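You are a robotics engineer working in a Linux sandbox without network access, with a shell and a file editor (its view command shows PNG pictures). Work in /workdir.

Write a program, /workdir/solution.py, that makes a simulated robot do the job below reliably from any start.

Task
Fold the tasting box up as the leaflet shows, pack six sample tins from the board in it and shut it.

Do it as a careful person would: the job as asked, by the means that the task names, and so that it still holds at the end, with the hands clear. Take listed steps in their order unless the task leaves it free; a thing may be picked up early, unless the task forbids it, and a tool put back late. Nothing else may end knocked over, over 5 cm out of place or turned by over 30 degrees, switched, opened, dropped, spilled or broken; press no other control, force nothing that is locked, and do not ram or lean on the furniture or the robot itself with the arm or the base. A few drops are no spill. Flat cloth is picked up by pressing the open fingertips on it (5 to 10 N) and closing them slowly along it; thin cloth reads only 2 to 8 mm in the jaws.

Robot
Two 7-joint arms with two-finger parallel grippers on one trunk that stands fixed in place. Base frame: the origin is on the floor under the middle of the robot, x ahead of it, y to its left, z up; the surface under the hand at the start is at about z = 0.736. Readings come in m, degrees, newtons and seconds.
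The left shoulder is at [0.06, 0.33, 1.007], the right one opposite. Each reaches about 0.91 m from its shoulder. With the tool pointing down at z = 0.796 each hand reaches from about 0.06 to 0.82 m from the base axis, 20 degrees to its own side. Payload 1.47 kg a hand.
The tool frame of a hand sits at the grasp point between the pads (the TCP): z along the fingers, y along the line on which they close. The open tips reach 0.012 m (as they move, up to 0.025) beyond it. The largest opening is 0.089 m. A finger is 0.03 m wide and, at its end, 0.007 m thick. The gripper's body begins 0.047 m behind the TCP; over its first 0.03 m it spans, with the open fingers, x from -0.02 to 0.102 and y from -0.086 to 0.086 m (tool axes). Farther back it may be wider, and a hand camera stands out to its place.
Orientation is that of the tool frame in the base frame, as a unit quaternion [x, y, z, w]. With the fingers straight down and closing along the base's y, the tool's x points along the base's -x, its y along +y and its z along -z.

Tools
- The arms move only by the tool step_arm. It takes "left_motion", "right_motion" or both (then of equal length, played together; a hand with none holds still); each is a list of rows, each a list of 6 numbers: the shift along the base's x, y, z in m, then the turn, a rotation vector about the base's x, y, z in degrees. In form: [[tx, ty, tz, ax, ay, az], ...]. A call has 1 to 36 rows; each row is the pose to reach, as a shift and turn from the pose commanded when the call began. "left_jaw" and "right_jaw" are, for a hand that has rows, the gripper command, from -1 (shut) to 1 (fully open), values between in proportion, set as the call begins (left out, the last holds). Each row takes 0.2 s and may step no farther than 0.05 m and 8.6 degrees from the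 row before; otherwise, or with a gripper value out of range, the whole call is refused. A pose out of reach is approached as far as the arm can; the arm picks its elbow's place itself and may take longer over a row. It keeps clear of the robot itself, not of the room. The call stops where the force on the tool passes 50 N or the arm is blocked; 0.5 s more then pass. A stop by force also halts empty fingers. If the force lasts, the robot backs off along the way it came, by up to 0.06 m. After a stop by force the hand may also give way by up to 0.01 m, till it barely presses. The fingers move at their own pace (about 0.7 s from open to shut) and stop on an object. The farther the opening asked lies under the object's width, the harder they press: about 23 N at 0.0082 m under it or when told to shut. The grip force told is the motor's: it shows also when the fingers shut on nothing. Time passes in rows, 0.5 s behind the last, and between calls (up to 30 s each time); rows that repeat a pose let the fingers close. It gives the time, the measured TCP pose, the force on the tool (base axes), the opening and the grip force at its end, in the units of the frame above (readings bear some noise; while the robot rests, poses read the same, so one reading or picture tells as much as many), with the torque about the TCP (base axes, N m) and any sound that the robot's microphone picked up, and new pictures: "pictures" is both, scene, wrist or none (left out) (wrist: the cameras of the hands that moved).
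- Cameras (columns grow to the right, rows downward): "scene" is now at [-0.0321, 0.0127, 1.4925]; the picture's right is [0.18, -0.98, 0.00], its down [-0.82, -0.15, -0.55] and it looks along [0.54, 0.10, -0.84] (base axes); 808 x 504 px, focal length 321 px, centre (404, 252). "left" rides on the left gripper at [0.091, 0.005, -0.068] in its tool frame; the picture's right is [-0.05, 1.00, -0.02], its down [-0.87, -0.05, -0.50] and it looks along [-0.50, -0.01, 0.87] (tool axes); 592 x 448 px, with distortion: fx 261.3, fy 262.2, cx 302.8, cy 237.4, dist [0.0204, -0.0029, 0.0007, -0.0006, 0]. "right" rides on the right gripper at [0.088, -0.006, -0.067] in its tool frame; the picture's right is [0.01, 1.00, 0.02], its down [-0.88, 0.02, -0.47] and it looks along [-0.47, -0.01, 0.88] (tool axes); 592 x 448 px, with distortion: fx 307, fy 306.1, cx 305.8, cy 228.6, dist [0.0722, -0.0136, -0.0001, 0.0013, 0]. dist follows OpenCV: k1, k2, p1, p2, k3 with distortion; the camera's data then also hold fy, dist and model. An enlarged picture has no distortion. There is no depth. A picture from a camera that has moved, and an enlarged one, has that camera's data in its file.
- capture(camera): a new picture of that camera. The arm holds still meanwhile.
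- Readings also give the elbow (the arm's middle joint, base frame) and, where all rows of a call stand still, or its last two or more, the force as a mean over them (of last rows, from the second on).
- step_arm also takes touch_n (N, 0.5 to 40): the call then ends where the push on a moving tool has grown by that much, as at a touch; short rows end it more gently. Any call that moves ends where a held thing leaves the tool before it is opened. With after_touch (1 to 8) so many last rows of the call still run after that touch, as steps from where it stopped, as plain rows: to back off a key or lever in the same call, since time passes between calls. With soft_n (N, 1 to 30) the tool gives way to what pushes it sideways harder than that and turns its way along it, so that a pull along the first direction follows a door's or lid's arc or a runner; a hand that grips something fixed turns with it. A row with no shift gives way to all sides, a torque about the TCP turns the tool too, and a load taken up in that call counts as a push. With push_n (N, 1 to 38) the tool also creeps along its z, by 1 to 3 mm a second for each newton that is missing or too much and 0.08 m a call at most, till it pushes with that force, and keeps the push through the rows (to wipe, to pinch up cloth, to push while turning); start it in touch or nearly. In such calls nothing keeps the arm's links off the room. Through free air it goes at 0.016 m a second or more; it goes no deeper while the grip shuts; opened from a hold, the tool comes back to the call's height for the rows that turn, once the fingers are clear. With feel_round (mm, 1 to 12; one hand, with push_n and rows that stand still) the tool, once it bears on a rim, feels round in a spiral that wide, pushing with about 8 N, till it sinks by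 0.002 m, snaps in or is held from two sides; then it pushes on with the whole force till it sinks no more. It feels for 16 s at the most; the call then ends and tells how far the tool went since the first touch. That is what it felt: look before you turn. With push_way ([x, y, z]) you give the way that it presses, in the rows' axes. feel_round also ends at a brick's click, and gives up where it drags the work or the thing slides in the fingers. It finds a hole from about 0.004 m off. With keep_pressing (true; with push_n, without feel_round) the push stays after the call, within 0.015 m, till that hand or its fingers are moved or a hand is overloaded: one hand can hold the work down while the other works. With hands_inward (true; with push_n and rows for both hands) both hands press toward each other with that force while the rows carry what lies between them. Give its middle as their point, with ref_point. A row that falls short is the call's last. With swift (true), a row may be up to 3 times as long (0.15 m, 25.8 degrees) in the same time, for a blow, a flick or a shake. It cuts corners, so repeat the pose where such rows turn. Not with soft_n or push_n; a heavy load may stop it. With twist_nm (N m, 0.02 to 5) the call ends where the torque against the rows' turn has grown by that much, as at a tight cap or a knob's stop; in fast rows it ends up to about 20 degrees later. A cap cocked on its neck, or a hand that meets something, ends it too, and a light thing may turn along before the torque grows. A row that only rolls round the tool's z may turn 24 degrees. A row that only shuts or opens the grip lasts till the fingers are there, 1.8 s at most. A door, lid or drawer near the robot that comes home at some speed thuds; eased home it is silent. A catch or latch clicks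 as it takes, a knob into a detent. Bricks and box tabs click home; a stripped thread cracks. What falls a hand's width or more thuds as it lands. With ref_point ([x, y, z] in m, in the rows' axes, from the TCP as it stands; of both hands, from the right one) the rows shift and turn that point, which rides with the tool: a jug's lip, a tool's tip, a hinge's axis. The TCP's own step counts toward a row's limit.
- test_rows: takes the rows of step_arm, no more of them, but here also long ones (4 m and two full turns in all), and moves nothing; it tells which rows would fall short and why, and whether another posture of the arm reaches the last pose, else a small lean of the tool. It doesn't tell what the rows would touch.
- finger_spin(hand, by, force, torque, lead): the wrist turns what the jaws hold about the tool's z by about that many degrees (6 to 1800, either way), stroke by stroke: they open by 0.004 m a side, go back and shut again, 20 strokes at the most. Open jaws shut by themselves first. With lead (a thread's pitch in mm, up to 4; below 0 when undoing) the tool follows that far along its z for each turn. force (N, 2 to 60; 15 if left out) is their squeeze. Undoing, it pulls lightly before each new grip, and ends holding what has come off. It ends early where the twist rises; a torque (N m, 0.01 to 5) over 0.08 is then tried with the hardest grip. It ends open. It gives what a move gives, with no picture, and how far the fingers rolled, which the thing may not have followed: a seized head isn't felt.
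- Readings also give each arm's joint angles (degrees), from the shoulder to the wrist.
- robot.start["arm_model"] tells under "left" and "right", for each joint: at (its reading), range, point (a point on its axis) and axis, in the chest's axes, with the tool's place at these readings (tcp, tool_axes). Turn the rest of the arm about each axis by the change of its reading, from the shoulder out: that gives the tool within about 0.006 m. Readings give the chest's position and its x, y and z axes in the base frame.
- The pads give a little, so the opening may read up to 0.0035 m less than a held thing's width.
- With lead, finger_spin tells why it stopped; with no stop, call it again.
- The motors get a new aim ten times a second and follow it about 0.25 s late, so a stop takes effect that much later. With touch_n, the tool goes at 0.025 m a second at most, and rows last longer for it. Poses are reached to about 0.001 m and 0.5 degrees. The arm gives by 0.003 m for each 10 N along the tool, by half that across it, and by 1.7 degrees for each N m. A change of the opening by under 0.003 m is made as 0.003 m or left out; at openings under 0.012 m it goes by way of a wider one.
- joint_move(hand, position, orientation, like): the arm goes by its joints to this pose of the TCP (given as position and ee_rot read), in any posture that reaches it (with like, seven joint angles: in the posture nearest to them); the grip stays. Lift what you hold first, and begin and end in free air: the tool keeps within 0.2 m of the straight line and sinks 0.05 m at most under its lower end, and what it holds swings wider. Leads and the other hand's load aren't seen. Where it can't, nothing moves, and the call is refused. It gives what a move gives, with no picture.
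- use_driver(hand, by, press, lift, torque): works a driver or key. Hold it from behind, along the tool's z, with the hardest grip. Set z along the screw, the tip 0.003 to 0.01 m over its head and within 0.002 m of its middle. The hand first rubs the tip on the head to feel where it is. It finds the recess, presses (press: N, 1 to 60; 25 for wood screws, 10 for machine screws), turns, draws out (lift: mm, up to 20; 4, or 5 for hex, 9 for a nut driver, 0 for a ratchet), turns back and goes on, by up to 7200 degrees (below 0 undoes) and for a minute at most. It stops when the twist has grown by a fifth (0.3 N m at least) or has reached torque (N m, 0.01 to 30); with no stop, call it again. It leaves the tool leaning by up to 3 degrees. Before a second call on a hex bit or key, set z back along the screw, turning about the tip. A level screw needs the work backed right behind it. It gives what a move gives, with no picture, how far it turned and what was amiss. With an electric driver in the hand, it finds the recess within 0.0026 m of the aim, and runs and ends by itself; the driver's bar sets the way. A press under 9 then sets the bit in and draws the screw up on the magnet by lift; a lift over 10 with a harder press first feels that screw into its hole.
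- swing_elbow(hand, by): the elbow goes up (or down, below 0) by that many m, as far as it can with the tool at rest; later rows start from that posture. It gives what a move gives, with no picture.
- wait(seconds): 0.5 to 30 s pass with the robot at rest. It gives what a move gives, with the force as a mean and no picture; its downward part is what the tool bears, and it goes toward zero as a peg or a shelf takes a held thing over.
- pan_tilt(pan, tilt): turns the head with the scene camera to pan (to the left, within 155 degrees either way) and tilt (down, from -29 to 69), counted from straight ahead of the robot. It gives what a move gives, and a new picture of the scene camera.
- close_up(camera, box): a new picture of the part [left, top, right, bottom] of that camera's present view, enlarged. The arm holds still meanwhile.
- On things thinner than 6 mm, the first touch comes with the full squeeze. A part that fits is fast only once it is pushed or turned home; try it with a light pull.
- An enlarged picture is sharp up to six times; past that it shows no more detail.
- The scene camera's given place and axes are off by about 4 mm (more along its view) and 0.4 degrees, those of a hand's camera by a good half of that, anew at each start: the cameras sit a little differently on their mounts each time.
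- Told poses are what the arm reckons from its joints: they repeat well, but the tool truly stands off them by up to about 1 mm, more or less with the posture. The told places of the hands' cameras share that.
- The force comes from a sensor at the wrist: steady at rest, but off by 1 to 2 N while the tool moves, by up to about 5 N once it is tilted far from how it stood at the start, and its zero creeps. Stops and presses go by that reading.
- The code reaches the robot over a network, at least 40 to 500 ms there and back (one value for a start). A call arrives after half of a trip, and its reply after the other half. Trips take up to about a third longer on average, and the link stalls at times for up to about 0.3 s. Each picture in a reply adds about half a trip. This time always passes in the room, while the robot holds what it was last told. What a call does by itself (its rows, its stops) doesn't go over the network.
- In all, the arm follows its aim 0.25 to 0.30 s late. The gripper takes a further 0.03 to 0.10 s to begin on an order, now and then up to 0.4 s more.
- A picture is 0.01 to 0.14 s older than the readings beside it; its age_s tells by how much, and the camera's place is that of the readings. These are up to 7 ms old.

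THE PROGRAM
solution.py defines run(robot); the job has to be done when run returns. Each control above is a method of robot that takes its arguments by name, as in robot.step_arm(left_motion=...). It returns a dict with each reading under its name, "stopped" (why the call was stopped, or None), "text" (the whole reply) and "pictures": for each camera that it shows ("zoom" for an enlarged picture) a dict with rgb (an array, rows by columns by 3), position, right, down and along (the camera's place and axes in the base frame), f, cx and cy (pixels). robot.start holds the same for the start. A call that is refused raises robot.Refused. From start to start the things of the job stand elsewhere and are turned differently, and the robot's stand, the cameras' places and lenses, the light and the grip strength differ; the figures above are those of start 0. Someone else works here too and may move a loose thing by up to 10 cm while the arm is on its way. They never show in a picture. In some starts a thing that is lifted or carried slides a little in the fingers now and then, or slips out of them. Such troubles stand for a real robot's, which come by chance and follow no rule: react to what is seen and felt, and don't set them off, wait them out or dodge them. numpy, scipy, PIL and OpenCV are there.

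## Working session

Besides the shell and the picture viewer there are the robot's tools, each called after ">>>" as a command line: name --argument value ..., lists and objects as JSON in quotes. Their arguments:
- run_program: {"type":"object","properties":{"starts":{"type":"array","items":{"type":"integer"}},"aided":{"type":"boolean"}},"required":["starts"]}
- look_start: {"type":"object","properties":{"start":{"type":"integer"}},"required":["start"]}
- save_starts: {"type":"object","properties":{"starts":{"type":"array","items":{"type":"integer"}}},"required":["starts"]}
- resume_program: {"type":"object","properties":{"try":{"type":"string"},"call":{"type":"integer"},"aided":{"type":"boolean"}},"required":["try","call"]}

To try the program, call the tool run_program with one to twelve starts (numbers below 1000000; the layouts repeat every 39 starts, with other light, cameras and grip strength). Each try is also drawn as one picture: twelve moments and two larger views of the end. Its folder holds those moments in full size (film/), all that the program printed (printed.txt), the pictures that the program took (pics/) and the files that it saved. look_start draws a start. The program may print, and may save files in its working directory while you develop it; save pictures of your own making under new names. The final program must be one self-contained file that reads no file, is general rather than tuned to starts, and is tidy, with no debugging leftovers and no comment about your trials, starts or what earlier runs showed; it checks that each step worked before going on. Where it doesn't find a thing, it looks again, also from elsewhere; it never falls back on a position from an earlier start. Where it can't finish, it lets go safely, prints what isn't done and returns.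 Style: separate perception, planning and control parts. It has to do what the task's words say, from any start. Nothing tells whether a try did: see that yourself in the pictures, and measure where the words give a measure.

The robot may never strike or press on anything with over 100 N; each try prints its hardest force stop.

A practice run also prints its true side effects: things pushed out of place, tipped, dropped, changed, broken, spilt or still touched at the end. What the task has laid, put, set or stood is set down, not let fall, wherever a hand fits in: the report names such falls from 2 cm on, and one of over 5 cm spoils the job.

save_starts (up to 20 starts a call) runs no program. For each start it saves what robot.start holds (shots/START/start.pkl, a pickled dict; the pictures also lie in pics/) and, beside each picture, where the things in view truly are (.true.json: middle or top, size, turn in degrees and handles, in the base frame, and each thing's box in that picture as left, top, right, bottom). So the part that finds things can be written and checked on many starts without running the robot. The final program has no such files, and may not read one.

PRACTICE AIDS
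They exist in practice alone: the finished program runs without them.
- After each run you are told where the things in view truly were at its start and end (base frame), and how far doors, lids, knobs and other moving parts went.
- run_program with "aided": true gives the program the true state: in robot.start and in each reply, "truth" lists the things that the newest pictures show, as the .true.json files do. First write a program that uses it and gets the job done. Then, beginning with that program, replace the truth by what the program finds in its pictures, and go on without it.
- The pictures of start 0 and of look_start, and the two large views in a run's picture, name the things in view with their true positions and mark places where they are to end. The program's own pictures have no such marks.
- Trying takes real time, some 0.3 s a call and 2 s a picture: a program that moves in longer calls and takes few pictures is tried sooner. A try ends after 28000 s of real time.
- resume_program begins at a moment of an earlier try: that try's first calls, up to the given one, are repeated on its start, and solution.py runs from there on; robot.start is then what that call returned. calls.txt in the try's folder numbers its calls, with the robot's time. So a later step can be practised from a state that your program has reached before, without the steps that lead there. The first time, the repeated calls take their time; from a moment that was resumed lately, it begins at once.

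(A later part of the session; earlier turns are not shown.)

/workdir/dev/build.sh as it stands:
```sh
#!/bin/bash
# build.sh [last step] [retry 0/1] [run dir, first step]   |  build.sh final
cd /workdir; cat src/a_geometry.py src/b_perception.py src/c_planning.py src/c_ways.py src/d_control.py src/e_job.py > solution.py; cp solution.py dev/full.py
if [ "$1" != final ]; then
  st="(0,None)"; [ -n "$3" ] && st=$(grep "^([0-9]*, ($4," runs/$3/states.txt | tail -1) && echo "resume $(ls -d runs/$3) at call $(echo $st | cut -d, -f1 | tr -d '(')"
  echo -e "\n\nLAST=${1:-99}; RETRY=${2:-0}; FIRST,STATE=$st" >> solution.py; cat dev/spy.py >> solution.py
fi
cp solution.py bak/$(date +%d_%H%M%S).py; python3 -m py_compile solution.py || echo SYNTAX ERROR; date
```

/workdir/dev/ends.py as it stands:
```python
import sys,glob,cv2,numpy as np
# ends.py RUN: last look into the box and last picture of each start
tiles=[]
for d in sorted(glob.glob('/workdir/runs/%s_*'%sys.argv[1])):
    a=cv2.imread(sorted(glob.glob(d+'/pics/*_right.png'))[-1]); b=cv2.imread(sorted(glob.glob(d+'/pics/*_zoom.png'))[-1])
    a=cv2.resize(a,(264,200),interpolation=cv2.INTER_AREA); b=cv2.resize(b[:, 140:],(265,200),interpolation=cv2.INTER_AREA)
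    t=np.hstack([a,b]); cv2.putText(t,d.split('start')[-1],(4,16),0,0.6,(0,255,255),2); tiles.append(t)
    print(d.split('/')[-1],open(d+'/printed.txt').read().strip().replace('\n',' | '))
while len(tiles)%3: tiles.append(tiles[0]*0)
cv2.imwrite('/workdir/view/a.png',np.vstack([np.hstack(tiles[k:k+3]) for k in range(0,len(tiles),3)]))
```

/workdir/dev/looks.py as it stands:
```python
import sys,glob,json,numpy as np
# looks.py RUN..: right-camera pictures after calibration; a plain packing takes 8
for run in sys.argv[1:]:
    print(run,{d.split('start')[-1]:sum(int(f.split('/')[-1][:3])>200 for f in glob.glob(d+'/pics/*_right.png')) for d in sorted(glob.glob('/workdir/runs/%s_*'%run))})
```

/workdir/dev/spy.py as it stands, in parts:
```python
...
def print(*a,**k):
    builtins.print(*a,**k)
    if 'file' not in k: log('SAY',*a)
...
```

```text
truly, at the start (base frame, m): tasting box middle [0.465, 0.139, 0.741], turned -35.0 degrees; sample tin middle [0.547, -0.159, 0.759], turned 83.0 degrees; tasting box inside top [0.465, 0.141, 0.742], turned -35.0 degrees; sample tin middle [0.5, -0.114, 0.759], turned 73.0 degrees; sample tin middle [0.554, -0.094, 0.759], turned 134.0 degrees; sample tin middle [0.408, -0.163, 0.759], turned 152.0 degrees; sample tin middle [0.467, -0.183, 0.759], turned 83.0 degrees; sample tin middle [0.44, -0.082, 0.759], turned -177.0 degrees; tasting box back wall middle [0.518, 0.216, 0.741], turned to -0.0 degrees (shut 90.0, open 0.0); tasting box right back ear middle [0.608, 0.152, 0.741], turned to 0.0 degrees (shut 90.0, open 0.0); tasting box right side middle [0.555, 0.076, 0.741], turned to 0.0 degrees (shut 90.0, open 0.0); tasting box lid middle [0.568, 0.288, 0.741], turned to 0.0 degrees (shut 90.0, open 0.0); tasting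 box right lid wing middle [0.652, 0.233, 0.741], turned to 0.0 degrees (shut 90.0, open 0.0); board middle [0.496, -0.13, 0.744], turned -98.0 degrees; tasting box left back ear middle [0.427, 0.279, 0.741], turned to 0.0 degrees (shut 90.0, open 0.0); tasting box left side middle [0.374, 0.203, 0.741], turned to 0.0 degrees (shut 90.0, open 0.0)
truly, at the end (base frame, m): tasting box middle [0.486, 0.132, 0.741], turned -4.0 degrees; sample tin middle [0.541, 0.159, 0.752], turned -175.0 degrees; tasting box inside top [0.487, 0.134, 0.742], turned -4.0 degrees; sample tin middle [0.487, 0.162, 0.752], turned 74.0 degrees; sample tin middle [0.434, 0.11, 0.752], turned 154.0 degrees; sample tin middle [0.485, 0.108, 0.752], turned 85.0 degrees; burr spring middle [0.534, -0.453, 0.745], turned -98.0 degrees; cone burr middle [0.575, -0.482, 0.752], turned -36.0 degrees; napkin middle [0.459, 0.673, 0.758], its own corners [[0.459, 0.67, 0.74], [0.503, 0.59, 0.754], [0.527, 0.652, 0.74], [0.377, 0.784, 0.77]], 25% lying open; ring burr middle [0.46, -0.536, 0.748], turned -46.0 degrees; copper hopper middle [0.682, -0.553, 0.756], turned -130.0 degrees; board middle [0.496, -0.13, 0.744], turned -98.0 degrees; tasting box back wall middle [0.491, 0.202, 0.765], turned to 87.4 degrees (shut 90.0, open 0.0); tasting box right back ear middle [0.55, 0.194, 0.765], turned to 89.4 degrees (shut 90.0, open 0.0); tasting box left back ear middle [0.431, 0.202, 0.765], turned to 89.4 degrees (shut 90.0, open 0.0)
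truly, parts that move: tasting box back wall turns from 90 (shut) to 0 (open) degrees: -0 at the start, -0.1 to 90.5 on the way, 87.4 at the end; tasting box right back ear turns from 90 (shut) to 0 (open) degrees: 0 at the start, -73.3 to 90 on the way, 89.4 at the end; tasting box right side turns from 90 (shut) to 0 (open) degrees: 0 at the start, 0 to 159.4 on the way, 89.6 at the end; tasting box lid turns from 90 (shut) to 0 (open) degrees: 0 at the start, -0.7 to 92.7 on the way, 92.7 at the end; tasting box right lid wing turns from 90 (shut) to 0 (open) degrees: 0 at the start, 0 to 157.8 on the way, 90.4 at the end; tasting box left back ear turns from 90 (shut) to 0 (open) degrees: 0 at the start, -74.7 to 90 on the way, 89.4 at the end; tasting box left side turns from 90 (shut) to 0 (open) degrees: 0 at the start, 0 to 159.9 on the way, 90.1 at the end; tasting box right front ear turns from 90 (shut) to 0 (open) degrees: -0 at the start, -73.4 to 91.2 on the way, 89.6 at the end
The box is folded, packed and shut.

start 211: the program ran to its end; ended at 832 s after 504 calls; force stops 0; side effects: none; picture: runs/103_start211/film.png
truly, at the start (base frame, m): tasting box middle [0.525, 0.181, 0.75], turned -62.0 degrees; sample tin middle [0.553, -0.201, 0.768], turned -3.0 degrees; tasting box inside top [0.526, 0.182, 0.751], turned -62.0 degrees; sample tin middle [0.587, -0.117, 0.768], turned 108.0 degrees; sample tin middle [0.7, -0.132, 0.768], turned 171.0 degrees; sample tin middle [0.666, -0.063, 0.768], turned -152.0 degrees; sample tin middle [0.625, -0.169, 0.768], turned -54.0 degrees; sample tin middle [0.532, -0.13, 0.768], turned -118.0 degrees; tasting box front wall middle [0.442, 0.137, 0.75], turned to -0.0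 degrees (shut 90.0, open 0.0); tasting box wall top middle [0.418, 0.125, 0.75], turned to -0.0 degrees (shut 90.0, open 0.0); tasting box inner wall middle [0.394, 0.112, 0.75], turned to -0.0 degrees (shut 90.0, open 0.0); tasting box right front ear middle [0.493, 0.039, 0.75], turned to -0.0 degrees (shut 90.0, open 0.0); tasting box left front ear middle [0.389, 0.234, 0.75], turned to -0.0 degrees (shut 90.0, open 0.0); tasting box right side middle [0.577, 0.083, 0.75], turned to -0.0 degrees (shut 90.0, open 0.0); tasting box left side middle [0.473, 0.279, 0.75], turned to 0.0 degrees (shut 90.0, open 0.0); board middle [0.613, -0.15, 0.753], turned -66.0 degrees
truly, at the end (base frame, m): tasting box middle [0.485, 0.133, 0.75], turned -5.0 degrees; sample tin middle [0.538, 0.158, 0.761], turned -151.0 degrees; tasting box inside top [0.485, 0.135, 0.751], turned -5.0 degrees; sample tin middle [0.434, 0.168, 0.761], turned 63.0 degrees; sample tin middle [0.533, 0.106, 0.761], turned -118.0 degrees; sample tin middle [0.432, 0.113, 0.761], turned 17.0 degrees; sample tin middle [0.482, 0.109, 0.761], turned -3.0 degrees; burr spring middle [0.667, -0.449, 0.754], turned -90.0 degrees; napkin middle [0.446, 0.675, 0.767], its own corners [[0.447, 0.673, 0.749], [0.505, 0.603, 0.763], [0.517, 0.669, 0.749], [0.344, 0.769, 0.779]], 25% lying open; ring burr middle [0.76, -0.445, 0.757], turned -30.0 degrees; board middle [0.613, -0.15, 0.753], turned -66.0 degrees; tasting box back wall middle [0.491, 0.203, 0.774], turned to 87.3 degrees (shut 90.0, open 0.0); cone burr middle [0.849, -0.512, 0.761], turned -130.0 degrees; tasting box right back ear middle [0.55, 0.194, 0.774], turned to 89.4 degrees (shut 90.0, open 0.0); tasting box left back ear middle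 [0.431, 0.203, 0.774], turned to 89.4 degrees (shut 90.0, open 0.0)
truly, parts that move: tasting box front wall turns from 90 (shut) to 0 (open) degrees: -0 at the start, -0 to 90.6 on the way, 89.4 at the end; tasting box wall top turns from 90 (shut) to 0 (open) degrees: -0 at the start, -0 to 98.1 on the way, 91.8 at the end; tasting box inner wall turns from 90 (shut) to 0 (open) degrees: -0 at the start, -0 to 109.6 on the way, 87.3 at the end; tasting box right front ear turns from 90 (shut) to 0 (open) degrees: -0 at the start, -76.2 to 92.1 on the way, 89.6 at the end; tasting box left front ear turns from 90 (shut) to 0 (open) degrees: -0 at the start, -74.9 to 92.1 on the way, 89.6 at the end; tasting box right side turns from 90 (shut) to 0 (open) degrees: -0 at the start, -0 to 160.2 on the way, 89.4 at the end; tasting box left side turns from 90 (shut) to 0 (open) degrees: 0 at the start, 0 to 159.8 on the way, 90.1 at the end; tasting box left lid wing turns from 90 (shut) to 0 (open) degrees: 0 at the start, 0 to 157.6 on the way, 90.8 at the end
a tin slipped out of the fingers; looking for it
The box is folded, packed and shut.

start 212: the program ran to its end; ended at 818 s after 432 calls; force stops 0; side effects: none; picture: runs/103_start212/film.png
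truly, at the start (base frame, m): tasting box middle [0.501, 0.084, 0.74], turned -85.0 degrees; sample tin middle [0.51, -0.141, 0.759], turned -31.0 degrees; tasting box inside top [0.503, 0.084, 0.741], turned -85.0 degrees; sample tin middle [0.615, -0.201, 0.759], turned 136.0 degrees; sample tin middle [0.614, -0.107, 0.759], turned -89.0 degrees; sample tin middle [0.449, -0.199, 0.759], turned 122.0 degrees; sample tin middle [0.524, -0.21, 0.759], turned -144.0 degrees; sample tin middle [0.454, -0.116, 0.759], turned 71.0 degrees; tasting box left front ear middle [0.397, 0.185, 0.74], turned to -0.0 degrees (shut 90.0, open 0.0); tasting box front wall middle [0.408, 0.075, 0.74], turned to -0.0 degrees (shut 90.0, open 0.0); tasting box left side middle [0.492, 0.194, 0.74], turned to 0.0 degrees (shut 90.0, open 0.0); tasting box wall top middle [0.381, 0.073, 0.74], turned to -0.0 degrees (shut 90.0, open 0.0); tasting box inner wall middle [0.354, 0.071, 0.74], turned to 0.0 degrees (shut 90.0, open 0.0); tasting box left back ear middle [0.584, 0.202, 0.74], turned to 0.0 degrees (shut 90.0, open 0.0); tasting box back wall middle [0.594, 0.092, 0.74], turned to -0.0 degrees (shut 90.0, open 0.0); board middle [0.527, -0.163, 0.744], turned -84.0 degrees
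truly, at the end (base frame, m): tasting box middle [0.487, 0.135, 0.74], turned -4.0 degrees; tasting box inside top [0.487, 0.136, 0.741], turned -4.0 degrees; sample tin middle [0.438, 0.164, 0.752], turned 73.0 degrees; sample tin middle [0.49, 0.162, 0.752], turned -30.0 degrees; sample tin middle [0.433, 0.113, 0.752], turned 124.0 degrees; sample tin middle [0.487, 0.108, 0.752], turned -143.0 degrees; burr spring middle [0.545, -0.471, 0.745], turned -101.0 degrees; napkin middle [0.43, 0.626, 0.758], its own corners [[0.431, 0.623, 0.739], [0.481, 0.548, 0.754], [0.5, 0.611, 0.739], [0.339, 0.73, 0.769]], 25% lying open; ring burr middle [0.604, -0.6, 0.748], turned -47.0 degrees; copper hopper middle [0.783, -0.485, 0.756], turned -33.0 degrees; board middle [0.527, -0.163, 0.744], turned -84.0 degrees; cone burr middle [0.697, -0.601, 0.753], turned -48.0 degrees; tasting box back wall middle [0.492, 0.205, 0.764], turned to 87.4 degrees (shut 90.0, open 0.0); tasting box right back ear middle [0.551, 0.196, 0.764], turned to 89.4 degrees (shut 90.0, open 0.0); tasting box left back ear middle [0.432, 0.204, 0.764], turned to 89.4 degrees (shut 90.0, open 0.0)
truly, parts that move: tasting box left front ear turns from 90 (shut) to 0 (open) degrees: -0 at the start, -74 to 90.8 on the way, 89.6 at the end; tasting box front wall turns from 90 (shut) to 0 (open) degrees: -0 at the start, -0 to 90.6 on the way, 89.4 at the end; tasting box left side turns from 90 (shut) to 0 (open) degrees: 0 at the start, 0 to 159.6 on the way, 90.1 at the end; tasting box wall top turns from 90 (shut) to 0 (open) degrees: -0 at the start, -0.1 to 96.4 on the way, 92.4 at the end; tasting box inner wall turns from 90 (shut) to 0 (open) degrees: 0 at the start, 0 to 108.8 on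 the way, 86.7 at the end; tasting box left back ear turns from 90 (shut) to 0 (open) degrees: 0 at the start, -74 to 90 on the way, 89.4 at the end; tasting box back wall turns from 90 (shut) to 0 (open) degrees: -0 at the start, -0.1 to 90.5 on the way, 87.4 at the end; tasting box right front ear turns from 90 (shut) to 0 (open) degrees: -0 at the start, -75.3 to 91.1 on the way, 89.6 at the end
The box is folded, packed and shut.
```

```bash
cd /workdir && cp solution.py bak/final_103.py && cp -r src bak/src_103; python3 dev/ends.py 103 >/dev/null; python3 dev/looks.py 103; sed -n 26,52p runs/103_start207/calls.txt | tr '\n' ';'; ls runs/103_start207/pics/*.png | head -22 | xargs -n1 basename | tr '\n' ' '
```

```text
103 {'201': 10, '202': 8, '203': 22, '204': 10, '205': 10, '206': 8, '207': 8, '208': 8, '209': 8, '210': 8, '211': 22, '212': 10}
26 38.8 s step_arm;27 40.5 s step_arm;28 40.6 s close_up;29 43.1 s step_arm;30 44.6 s step_arm;31 45.5 s step_arm;32 46.9 s step_arm;33 48.4 s step_arm;34 49.5 s step_arm;35 50.8 s step_arm;36 52.1 s step_arm;37 53.2 s step_arm;38 54.5 s step_arm;39 55.6 s step_arm;40 58.9 s step_arm;41 59.0 s capture;42 59.4 s close_up;43 63.3 s step_arm;44 64.8 s step_arm;45 64.9 s close_up;46 67.3 s step_arm;47 68.8 s step_arm;48 69.7 s step_arm;49 71.2 s step_arm;50 72.5 s step_arm;51 73.4 s step_arm;52 74.8 s step_arm;000_left.png 000_right.png 000_scene.png 004_scene.png 005_scene.png 006_zoom.png 008_zoom.png 013_zoom.png 017_scene.png 018_zoom.png 020_zoom.png 025_zoom.png 029_scene.png 030_zoom.png 034_zoom.png 050_scene.png 051_zoom.png 055_zoom.png 070_scene.png 071_zoom.png 072_zoom.png 075_left.png 
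```

View /workdir/view/a.png

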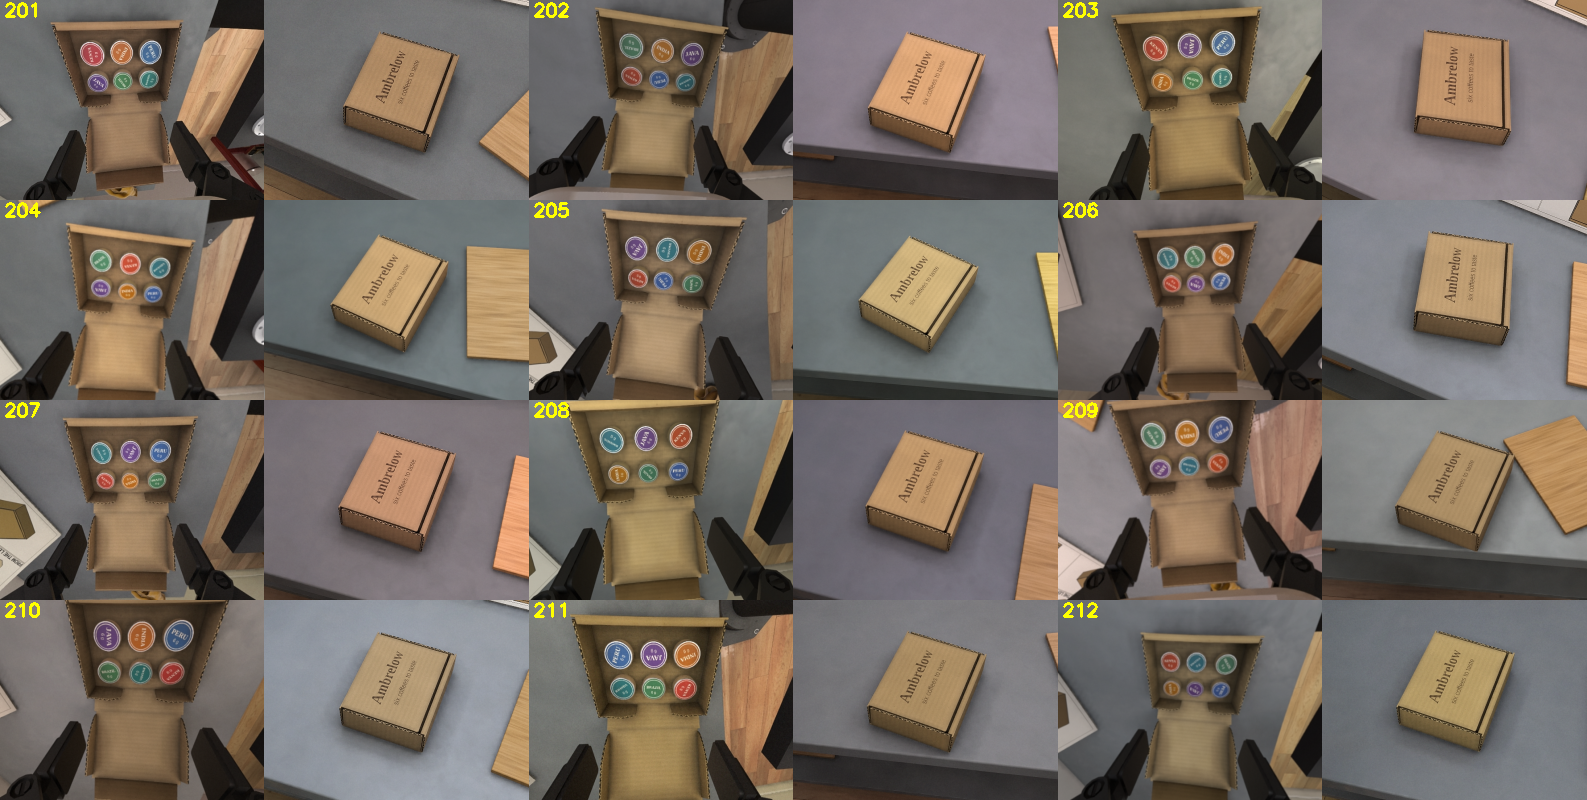

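```bash
cd /workdir && dev/build.sh 2 1
```

```text
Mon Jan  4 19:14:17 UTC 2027
```

>>> run_program --starts '[207]' --aided true

```text
start 207: the program ran to its end; ended at 84 s after 61 calls; force stops 0; side effects: none; picture: runs/104_start207/film.png
truly, at the start (base frame, m): tasting box middle [0.536, 0.142, 0.744], turned 18.0 degrees; sample tin middle [0.498, -0.084, 0.762], turned -177.0 degrees; tasting box inside top [0.535, 0.144, 0.745], turned 18.0 degrees; sample tin middle [0.559, -0.081, 0.762], turned 153.0 degrees; sample tin middle [0.511, -0.171, 0.762], turned 170.0 degrees; sample tin middle [0.595, -0.128, 0.762], turned -71.0 degrees; sample tin middle [0.443, -0.167, 0.762], turned 57.0 degrees; sample tin middle [0.419, -0.079, 0.762], turned 17.0 degrees; tasting box left side middle [0.43, 0.108, 0.744], turned to -0.0 degrees (shut 90.0, open 0.0); tasting box left back ear middle [0.402, 0.196, 0.744], turned to 0.0 degrees (shut 90.0, open 0.0); tasting box back wall middle [0.507, 0.231, 0.744], turned to 0.0 degrees (shut 90.0, open 0.0); tasting box left front ear middle [0.459, 0.018, 0.744], turned to -0.0 degrees (shut 90.0, open 0.0); tasting box left lid wing middle [0.384, 0.287, 0.744], turned to 0.0 degrees (shut 90.0, open 0.0); tasting box front wall middle [0.564, 0.053, 0.744], turned to -0.0 degrees (shut 90.0, open 0.0); tasting box lid middle [0.48, 0.314, 0.744], turned to -0.0 degrees (shut 90.0, open 0.0); tasting box wall top middle [0.572, 0.027, 0.744], turned to 0.0 degrees (shut 90.0, open 0.0)
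truly, at the end (base frame, m): tasting box middle [0.49, 0.194, 0.744], turned -4.0 degrees; sample tin middle [0.498, -0.084, 0.762], turned -177.0 degrees; tasting box inside top [0.491, 0.196, 0.745], turned -4.0 degrees; sample tin middle [0.559, -0.081, 0.762], turned 153.0 degrees; sample tin middle [0.511, -0.171, 0.762], turned 170.0 degrees; sample tin middle [0.595, -0.128, 0.762], turned -71.0 degrees; sample tin middle [0.443, -0.167, 0.762], turned 57.0 degrees; sample tin middle [0.419, -0.079, 0.762], turned 17.0 degrees; board middle [0.508, -0.115, 0.747], turned -90.0 degrees; tasting box lid flap middle [0.507, 0.458, 0.744], turned to 0.0 degrees (shut 90.0, open 0.0); tasting box inner wall middle [0.481, 0.047, 0.744], turned to 0.1 degrees (shut 90.0, open 0.0); tasting box wall top middle [0.483, 0.074, 0.744], turned to -0.1 degrees (shut 90.0, open 0.0); tasting box lid middle [0.502, 0.375, 0.744], turned to 0.0 degrees (shut 90.0, open 0.0); tasting box front wall middle [0.485, 0.101, 0.744], turned to -0.0 degrees (shut 90.0, open 0.0); napkin middle [0.444, 0.702, 0.761], its own corners [[0.444, 0.7, 0.743], [0.491, 0.621, 0.758], [0.513, 0.684, 0.743], [0.358, 0.811, 0.773]], 25% lying open; tasting box right lid wing middle [0.602, 0.372, 0.744], turned to 0.0 degrees (shut 90.0, open 0.0)
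truly, parts that move: tasting box left side turns from 90 (shut) to 0 (open) degrees: -0 at the start, -0 to -0 on the way, 0 at the end; tasting box left back ear turns from 90 (shut) to 0 (open) degrees: 0 at the start, 0 to 0 on the way, 0 at the end; tasting box back wall turns from 90 (shut) to 0 (open) degrees: 0 at the start, 0 to 0 on the way, 0 at the end; tasting box left front ear turns from 90 (shut) to 0 (open) degrees: -0 at the start, -0 to -0 on the way, 0 at the end; tasting box left lid wing turns from 90 (shut) to 0 (open) degrees: 0 at the start, 0 to 0 on the way, 0 at the end; tasting box front wall turns from 90 (shut) to 0 (open) degrees: -0 at the start, -0 to -0 on the way, -0 at the end; tasting box lid turns from 90 (shut) to 0 (open) degrees: -0 at the start, -0 to -0 on the way, 0 at the end; tasting box wall top turns from 90 (shut) to 0 (open) degrees: 0 at the start, -0.1 to 0 on the way, -0.1 at the end
done
Ls=0 Lbe=0 bw=0 Lfe=0 Lw=0 fw=-0 lid=0 top=-0 tuck=0 Rw=0 in=0 Rbe=0 Rs=0 Rfe=0
```

```bash
cd /workdir && dev/build.sh final; awk '$1>=25 && $1<=56' runs/104_start207/log.txt | cut -c1-200
```

```text
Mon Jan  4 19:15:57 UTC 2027
25 36s   fit [529.3 140.9 107.9] q1.00 err[-7.7 -1.1 -0.4 -0.1] 
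26 40s   R[-132.5 -13.1 80.9] F[-0.1 -0.2 -0.2] g0  
27 41s   L[260.6 14.3 79.4] F[-0.4 0.1 0.1] g0  
28 41s   fit [530.8 141.5 108.0] q0.99 err[-6.2 -0.5 -0.4 0.0] 
29 43s   L[260.7 15.1 9.7] F[0.1 -0.1 -0.1] g0 R[-135.7 -14.9 14.8] F[-0.2 0.1 -0.1] g0  
30 45s   L[260.8 14.5 3.6] F[0.7 3.1 7.8] g0 R[-135.7 -14.6 7.7] F[-0.7 2.4 5.4] g0  
31 46s   L[260.7 14.1 3.5] F[1.2 4.8 11.7] g0 R[-135.7 -15.0 7.5] F[-0.9 4.2 9.1] g0  
32 47s   L[298.8 0.9 3.3] F[-4.5 1.8 10.8] g0 R[-95.6 -27.9 8.3] F[-3.5 1.2 9.9] g0  
33 49s   L[340.5 -14.3 2.7] F[-2.5 5.1 16.4] g0 R[-50.5 -27.3 8.6] F[-0.7 -4.2 8.8] g0  
34 50s   L[330.7 -55.4 2.9] F[0.7 7.9 15.9] g0 R[-48.8 36.5 7.3] F[1.1 -5.1 10.5] g0  
35 52s   L[317.0 -65.0 2.9] F[5.6 3.2 13.8] g0 R[-45.4 83.6 6.2] F[-0.7 -5.9 12.5] g0  
36 52s   L[313.6 -66.0 3.0] F[5.8 0.5 11.5] g0 R[-45.0 91.8 6.0] F[-2.0 -5.5 12.9] g0  
37 54s   L[309.7 -62.8 101.2] F[0.2 -0.2 0.0] g0  
38 55s   R[-44.4 100.8 101.2] F[0.2 0.2 -0.3] g0  
39 56s   L[309.8 -63.2 145.9] F[0.0 0.1 0.2] g0  
40 57s   L[356.9 -125.8 277.6] F[0.2 -0.2 -0.4] g0  
41 58s   R[-44.3 100.0 147.3] F[0.1 0.2 0.2] g0  
42 61s   R[-507.3 124.3 278.6] F[0.0 -0.3 0.1] g0  
44 61s   fit [482.7 191.5 86.6] q1.00 err[-7.3 -2.5 -0.4 0.6] 
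46 64s   L[81.3 -0.8 162.7] F[0.2 0.3 0.2] g89  
47 66s    
49 69s   L[138.8 0.4 162.4] F[0.1 0.0 0.2] g89  
50 70s    
52 72s   L[342.1 -19.3 141.6] F[-0.2 -0.4 0.2] g89  
53 75s   R[-120.3 -30.1 161.8] F[0.1 0.1 -0.2] g89  
54 76s    
56 79s   R[-120.6 30.2 162.3] F[0.1 0.1 -0.2] g89  
```

```bash
cd /workdir && cat > solution.py <<'E'
def run(robot):
    print("\n".join(l for l in robot.start["text"].splitlines() if "position" in l or "ft_force" in l or "stopped" in l or "joint angles" in l))
    robot.capture(camera="scene")
E
```

```text
(no output)
```

>>> resume_program --try "103_start207" --call 34

```text
start 207: the program ran to its end; ended at 50 s after 1 calls; force stops 1, the hardest at 50 N; side effects: taster inner is still touched; taster flap is still touched; picture: runs/105_start207/film.png
truly, at the start (base frame, m): tasting box middle [0.536, 0.142, 0.744], turned 18.0 degrees; sample tin middle [0.498, -0.084, 0.762], turned -177.0 degrees; tasting box inside top [0.535, 0.144, 0.745], turned 18.0 degrees; sample tin middle [0.559, -0.081, 0.762], turned 153.0 degrees; sample tin middle [0.511, -0.171, 0.762], turned 170.0 degrees; sample tin middle [0.595, -0.128, 0.762], turned -71.0 degrees; sample tin middle [0.443, -0.167, 0.762], turned 57.0 degrees; sample tin middle [0.419, -0.079, 0.762], turned 17.0 degrees; tasting box left side middle [0.43, 0.108, 0.744], turned to -0.0 degrees (shut 90.0, open 0.0); tasting box left back ear middle [0.402, 0.196, 0.744], turned to 0.0 degrees (shut 90.0, open 0.0); tasting box back wall middle [0.507, 0.231, 0.744], turned to 0.0 degrees (shut 90.0, open 0.0); tasting box left front ear middle [0.459, 0.018, 0.744], turned to -0.0 degrees (shut 90.0, open 0.0); tasting box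 left lid wing middle [0.384, 0.287, 0.744], turned to 0.0 degrees (shut 90.0, open 0.0); tasting box front wall middle [0.564, 0.053, 0.744], turned to -0.0 degrees (shut 90.0, open 0.0); tasting box lid middle [0.48, 0.314, 0.744], turned to -0.0 degrees (shut 90.0, open 0.0); tasting box wall top middle [0.572, 0.027, 0.744], turned to 0.0 degrees (shut 90.0, open 0.0)
truly, at the end (base frame, m): tasting box middle [0.525, 0.218, 0.744], turned 13.0 degrees; sample tin middle [0.498, -0.084, 0.762], turned -177.0 degrees; tasting box inside top [0.525, 0.22, 0.745], turned 13.0 degrees; sample tin middle [0.559, -0.081, 0.762], turned 153.0 degrees; sample tin middle [0.511, -0.171, 0.762], turned 170.0 degrees; sample tin middle [0.595, -0.128, 0.762], turned -71.0 degrees; sample tin middle [0.443, -0.167, 0.762], turned 57.0 degrees; sample tin middle [0.419, -0.079, 0.762], turned 17.0 degrees; tasting box wall top middle [0.551, 0.1, 0.744], turned to -0.0 degrees (shut 90.0, open 0.0); tasting box lid flap middle [0.467, 0.476, 0.744], turned to -0.0 degrees (shut 90.0, open 0.0); tasting box inner wall middle [0.557, 0.074, 0.744], turned to 0.0 degrees (shut 90.0, open 0.0); tasting box front wall middle [0.545, 0.127, 0.744], turned to -0.0 degrees (shut 90.0, open 0.0); tasting box lid middle [0.485, 0.395, 0.744], turned to -0.0 degrees (shut 90.0, open 0.0); tasting box left front ear middle [0.438, 0.101, 0.744], turned to 0.0 degrees (shut 90.0, open 0.0); tasting box left lid wing middle [0.387, 0.376, 0.744], turned to 0.0 degrees (shut 90.0, open 0.0); tasting box right front ear middle [0.654, 0.15, 0.744], turned to 0.0 degrees (shut 90.0, open 0.0)
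truly, parts that move: tasting box left side turns from 90 (shut) to 0 (open) degrees: -0 at the start, -0 to -0 on the way, 0 at the end; tasting box left back ear turns from 90 (shut) to 0 (open) degrees: 0 at the start, 0 to 0 on the way, 0 at the end; tasting box back wall turns from 90 (shut) to 0 (open) degrees: 0 at the start, 0 to 0 on the way, 0 at the end; tasting box left front ear turns from 90 (shut) to 0 (open) degrees: -0 at the start, -0 to -0 on the way, 0 at the end; tasting box left lid wing turns from 90 (shut) to 0 (open) degrees: 0 at the start, 0 to 0 on the way, 0 at the end; tasting box front wall turns from 90 (shut) to 0 (open) degrees: -0 at the start, -0 to -0 on the way, -0 at the end; tasting box lid turns from 90 (shut) to 0 (open) degrees: -0 at the start, -0 to -0 on the way, -0 at the end; tasting box wall top turns from 90 (shut) to 0 (open) degrees: 0 at the start, -0.1 to 0 on the way, -0 at the end
left_position: [0.4507, 0.4727, 0.7694]
left_ft_force: [-0.2, 0.4, 2.3]
left_joint angles: [2.8, 13.0, -21.9, 139.9, 10.0, 28.7, -7.5]
right_position: [0.55, 0.0942, 0.7733]
right_ft_force: [-1.1, -1.7, 2.9]
right_joint angles: [55.5, 39.8, -14.9, 103.3, 24.6, 19.3, -17.0]
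chest position: [-0.0007, -0.0005, 1.0069]
stopped in row 3 (left hand): the force on the tool passed its limit at 50 N (the readings are from after the stop); the commanded pose is now the measured one
```

```bash
cd /workdir && dev/build.sh final; cmp solution.py bak/final_103.py && echo same; cp $(ls runs/105_start207/pics/*_scene.png | tail -1) view/a.png
```

```text
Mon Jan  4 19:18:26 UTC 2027
same
```

View /workdir/view/a.png

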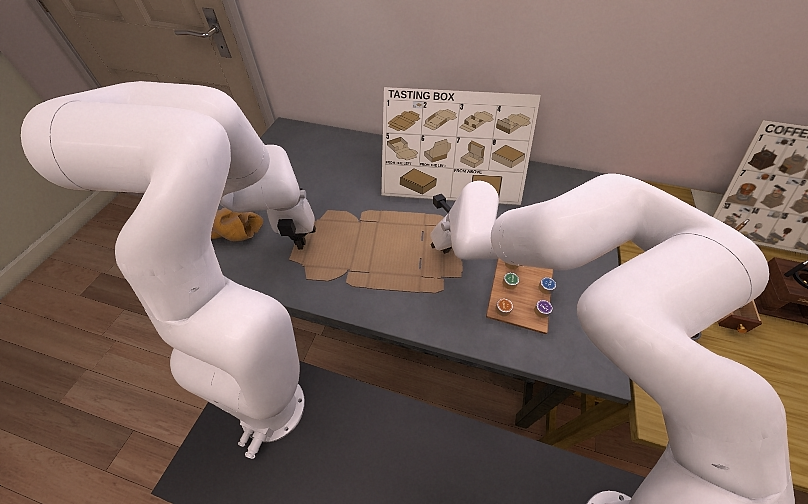

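```bash
cd /workdir && cmp solution.py bak/final_103.py
```

```text
(no output)
```

>>> run_program --starts '[213,214,215,216,217,218,219,220,221,222,223,224]'

```text
start 213: the program ran to its end; ended at 672 s after 419 calls; force stops 0; side effects: none; picture: runs/106_start213/film.png
truly, at the start (base frame, m): tasting box middle [0.545, 0.224, 0.748], turned -22.0 degrees; sample tin middle [0.522, -0.025, 0.767], turned -119.0 degrees; tasting box inside top [0.545, 0.225, 0.75], turned -22.0 degrees; sample tin middle [0.541, -0.141, 0.767], turned -60.0 degrees; sample tin middle [0.491, -0.088, 0.767], turned 31.0 degrees; sample tin middle [0.422, 0.023, 0.767], turned 158.0 degrees; sample tin middle [0.401, -0.083, 0.767], turned 174.0 degrees; sample tin middle [0.592, -0.032, 0.767], turned -42.0 degrees; tasting box left front ear middle [0.406, 0.178, 0.748], turned to -0.0 degrees (shut 90.0, open 0.0); tasting box front wall middle [0.509, 0.137, 0.748], turned to -0.0 degrees (shut 90.0, open 0.0); tasting box wall top middle [0.499, 0.112, 0.748], turned to -0.0 degrees (shut 90.0, open 0.0); tasting box inner wall middle [0.489, 0.087, 0.748], turned to 0.0 degrees (shut 90.0, open 0.0); tasting box left side middle [0.442, 0.266, 0.748], turned to 0.0 degrees (shut 90.0, open 0.0); board middle [0.497, -0.059, 0.752], turned -113.0 degrees; burr spring middle [0.482, -0.373, 0.753], turned -47.0 degrees; tasting box right front ear middle [0.611, 0.094, 0.748], turned to -0.0 degrees (shut 90.0, open 0.0)
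truly, at the end (base frame, m): tasting box middle [0.442, 0.17, 0.748], turned -9.0 degrees; sample tin middle [0.496, 0.191, 0.76], turned 154.0 degrees; tasting box inside top [0.442, 0.172, 0.75], turned -9.0 degrees; sample tin middle [0.394, 0.208, 0.76], turned -46.0 degrees; sample tin middle [0.446, 0.201, 0.76], turned -114.0 degrees; sample tin middle [0.488, 0.139, 0.76], turned 26.0 degrees; sample tin middle [0.387, 0.155, 0.76], turned 170.0 degrees; sample tin middle [0.438, 0.146, 0.76], turned -64.0 degrees; ring burr middle [0.536, -0.417, 0.756], turned -43.0 degrees; copper hopper middle [0.677, -0.379, 0.764], turned -75.0 degrees; burr spring middle [0.482, -0.373, 0.753], turned -47.0 degrees; cone burr middle [0.59, -0.476, 0.76], turned -143.0 degrees; napkin middle [0.515, 0.757, 0.766], its own corners [[0.515, 0.755, 0.747], [0.556, 0.673, 0.762], [0.582, 0.734, 0.747], [0.437, 0.871, 0.778]], 25% lying open; tasting box back wall middle [0.453, 0.239, 0.773], turned to 87.3 degrees (shut 90.0, open 0.0); tasting box right back ear middle [0.511, 0.226, 0.773], turned to 89.4 degrees (shut 90.0, open 0.0); tasting box left back ear middle [0.393, 0.244, 0.772], turned to 89.4 degrees (shut 90.0, open 0.0)
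truly, parts that move: tasting box left front ear turns from 90 (shut) to 0 (open) degrees: -0 at the start, -75.4 to 92.5 on the way, 89.6 at the end; tasting box front wall turns from 90 (shut) to 0 (open) degrees: -0 at the start, -0 to 90.6 on the way, 89.4 at the end; tasting box wall top turns from 90 (shut) to 0 (open) degrees: -0 at the start, -0.1 to 97.7 on the way, 91.5 at the end; tasting box inner wall turns from 90 (shut) to 0 (open) degrees: 0 at the start, 0 to 108.7 on the way, 87.7 at the end; tasting box left side turns from 90 (shut) to 0 (open) degrees: 0 at the start, 0 to 160 on the way, 90 at the end; tasting box right front ear turns from 90 (shut) to 0 (open) degrees: -0 at the start, -75.8 to 92.9 on the way, 89.6 at the end; tasting box left lid wing turns from 90 (shut) to 0 (open) degrees: 0 at the start, 0 to 158.9 on the way, 90.5 at the end; tasting box lid flap turns from 90 (shut) to 0 (open) degrees: 0 at the start, 0 to 138.3 on the way, 87 at the end
The box is folded, packed and shut.

start 214: the program ran to its end; ended at 715 s after 432 calls; force stops 0; side effects: none; picture: runs/106_start214/film.png
truly, at the start (base frame, m): tasting box middle [0.565, 0.154, 0.747], turned -95.0 degrees; sample tin middle [0.501, -0.126, 0.766], turned -119.0 degrees; tasting box inside top [0.567, 0.153, 0.749], turned -95.0 degrees; sample tin middle [0.571, -0.184, 0.766], turned 55.0 degrees; sample tin middle [0.661, -0.12, 0.766], turned 168.0 degrees; sample tin middle [0.51, -0.066, 0.766], turned -92.0 degrees; sample tin middle [0.588, -0.086, 0.766], turned 150.0 degrees; sample tin middle [0.673, -0.182, 0.766], turned -140.0 degrees; tasting box inner wall middle [0.418, 0.165, 0.747], turned to 0.0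 degrees (shut 90.0, open 0.0); tasting box wall top middle [0.445, 0.163, 0.747], turned to -0.0 degrees (shut 90.0, open 0.0); tasting box front wall middle [0.472, 0.161, 0.747], turned to -0.0 degrees (shut 90.0, open 0.0); tasting box right front ear middle [0.461, 0.051, 0.747], turned to -0.0 degrees (shut 90.0, open 0.0); board middle [0.596, -0.131, 0.751], turned -103.0 degrees; tasting box left front ear middle [0.479, 0.271, 0.747], turned to -0.0 degrees (shut 90.0, open 0.0); burr spring middle [0.61, -0.44, 0.752], turned -56.0 degrees; tasting box right side middle [0.556, 0.043, 0.747], turned to 0.0 degrees (shut 90.0, open 0.0)
truly, at the end (base frame, m): tasting box middle [0.512, 0.11, 0.747], turned -3.0 degrees; sample tin middle [0.566, 0.137, 0.758], turned -70.0 degrees; tasting box inside top [0.512, 0.112, 0.749], turned -3.0 degrees; sample tin middle [0.461, 0.143, 0.758], turned 152.0 degrees; burr spring middle [0.61, -0.44, 0.752], turned -56.0 degrees; napkin middle [0.544, 0.648, 0.765], its own corners [[0.544, 0.646, 0.746], [0.589, 0.566, 0.761], [0.612, 0.628, 0.746], [0.461, 0.758, 0.776]], 25% lying open; ring burr middle [0.653, -0.557, 0.754], turned -134.0 degrees; cone burr middle [0.721, -0.56, 0.76], turned -101.0 degrees; board middle [0.596, -0.131, 0.751], turned -103.0 degrees; copper hopper middle [0.852, -0.546, 0.763], turned -68.0 degrees; tasting box back wall middle [0.516, 0.18, 0.771], turned to 87.4 degrees (shut 90.0, open 0.0); tasting box right back ear middle [0.576, 0.173, 0.771], turned to 89.4 degrees (shut 90.0, open 0.0); tasting box left back ear middle [0.457, 0.179, 0.771], turned to 89.4 degrees (shut 90.0, open 0.0)
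truly, parts that move: tasting box inner wall turns from 90 (shut) to 0 (open) degrees: 0 at the start, 0 to 109.1 on the way, 86.5 at the end; tasting box wall top turns from 90 (shut) to 0 (open) degrees: -0 at the start, -0 to 98 on the way, 92.7 at the end; tasting box front wall turns from 90 (shut) to 0 (open) degrees: -0 at the start, -0 to 90.8 on the way, 89.4 at the end; tasting box right front ear turns from 90 (shut) to 0 (open) degrees: -0 at the start, -74.8 to 96.7 on the way, 89.6 at the end; tasting box left front ear turns from 90 (shut) to 0 (open) degrees: -0 at the start, -75.1 to 97 on the way, 89.6 at the end; tasting box right side turns from 90 (shut) to 0 (open) degrees: 0 at the start, 0 to 159.7 on the way, 89.5 at the end; tasting box left side turns from 90 (shut) to 0 (open) degrees: 0 at the start, 0 to 160 on the way, 89.9 at the end; tasting box left back ear turns from 90 (shut) to 0 (open) degrees: 0 at the start, -75.1 to 90 on the way, 89.4 at the end
The box is folded, packed and shut.

start 215: the program ran to its end; ended at 780 s after 443 calls; force stops 0; side effects: none; picture: runs/106_start215/film.png
truly, at the start (base frame, m): tasting box middle [0.675, 0.059, 0.737], turned 35.0 degrees; sample tin middle [0.681, -0.26, 0.756], turned 55.0 degrees; tasting box inside top [0.674, 0.061, 0.738], turned 35.0 degrees; sample tin middle [0.636, -0.194, 0.756], turned -47.0 degrees; sample tin middle [0.581, -0.21, 0.756], turned -104.0 degrees; sample tin middle [0.505, -0.275, 0.756], turned -4.0 degrees; sample tin middle [0.617, -0.261, 0.756], turned -129.0 degrees; sample tin middle [0.476, -0.209, 0.756], turned -17.0 degrees; tasting box left lid wing middle [0.487, 0.153, 0.737], turned to 0.0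 degrees (shut 90.0, open 0.0); tasting box left back ear middle [0.531, 0.072, 0.737], turned to 0.0 degrees (shut 90.0, open 0.0); tasting box lid middle [0.571, 0.208, 0.737], turned to 0.0 degrees (shut 90.0, open 0.0); tasting box back wall middle [0.621, 0.136, 0.737], turned to -0.0 degrees (shut 90.0, open 0.0); tasting box left side middle [0.584, -0.004, 0.737], turned to 0.0 degrees (shut 90.0, open 0.0); tasting box lid flap middle [0.523, 0.276, 0.737], turned to 0.0 degrees (shut 90.0, open 0.0); tasting box right lid wing middle [0.651, 0.267, 0.737], turned to 0.0 degrees (shut 90.0, open 0.0); tasting box left front ear middle [0.638, -0.082, 0.737], turned to -0.0 degrees (shut 90.0, open 0.0)
truly, at the end (base frame, m): tasting box middle [0.514, 0.103, 0.737], turned -4.0 degrees; sample tin middle [0.566, 0.129, 0.749], turned -117.0 degrees; tasting box inside top [0.514, 0.104, 0.738], turned -4.0 degrees; sample tin middle [0.465, 0.135, 0.749], turned -72.0 degrees; sample tin middle [0.515, 0.132, 0.749], turned -17.0 degrees; sample tin middle [0.562, 0.075, 0.749], turned 45.0 degrees; sample tin middle [0.459, 0.083, 0.749], turned -129.0 degrees; napkin middle [0.543, 0.616, 0.754], its own corners [[0.543, 0.613, 0.736], [0.588, 0.534, 0.751], [0.611, 0.597, 0.736], [0.459, 0.725, 0.766]], 25% lying open; burr spring middle [0.621, -0.499, 0.741], turned -58.0 degrees; board middle [0.589, -0.237, 0.74], turned -75.0 degrees; copper hopper middle [0.782, -0.495, 0.752], turned -90.0 degrees; cone burr middle [0.674, -0.596, 0.748], turned -75.0 degrees; ring burr middle [0.568, -0.632, 0.745], turned -143.0 degrees; tasting box back wall middle [0.519, 0.173, 0.761], turned to 87.3 degrees (shut 90.0, open 0.0)
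truly, parts that move: tasting box left lid wing turns from 90 (shut) to 0 (open) degrees: 0 at the start, 0 to 158.7 on the way, 91.5 at the end; tasting box left back ear turns from 90 (shut) to 0 (open) degrees: 0 at the start, -74.3 to 90 on the way, 89.4 at the end; tasting box lid turns from 90 (shut) to 0 (open) degrees: 0 at the start, -0.3 to 92.5 on the way, 92.2 at the end; tasting box back wall turns from 90 (shut) to 0 (open) degrees: -0 at the start, -0.1 to 90.5 on the way, 87.3 at the end; tasting box left side turns from 90 (shut) to 0 (open) degrees: 0 at the start, 0 to 159.8 on the way, 89.9 at the end; tasting box lid flap turns from 90 (shut) to 0 (open) degrees: 0 at the start, 0 to 138.9 on the way, 87.3 at the end; tasting box right lid wing turns from 90 (shut) to 0 (open) degrees: 0 at the start, 0 to 159.5 on the way, 91.9 at the end; tasting box left front ear turns from 90 (shut) to 0 (open) degrees: -0 at the start, -74.3 to 92.6 on the way, 89.6 at the end
The box is folded, packed and shut.

start 216: the program ran to its end; ended at 906 s after 445 calls; force stops 0; side effects: none; picture: runs/106_start216/film.png
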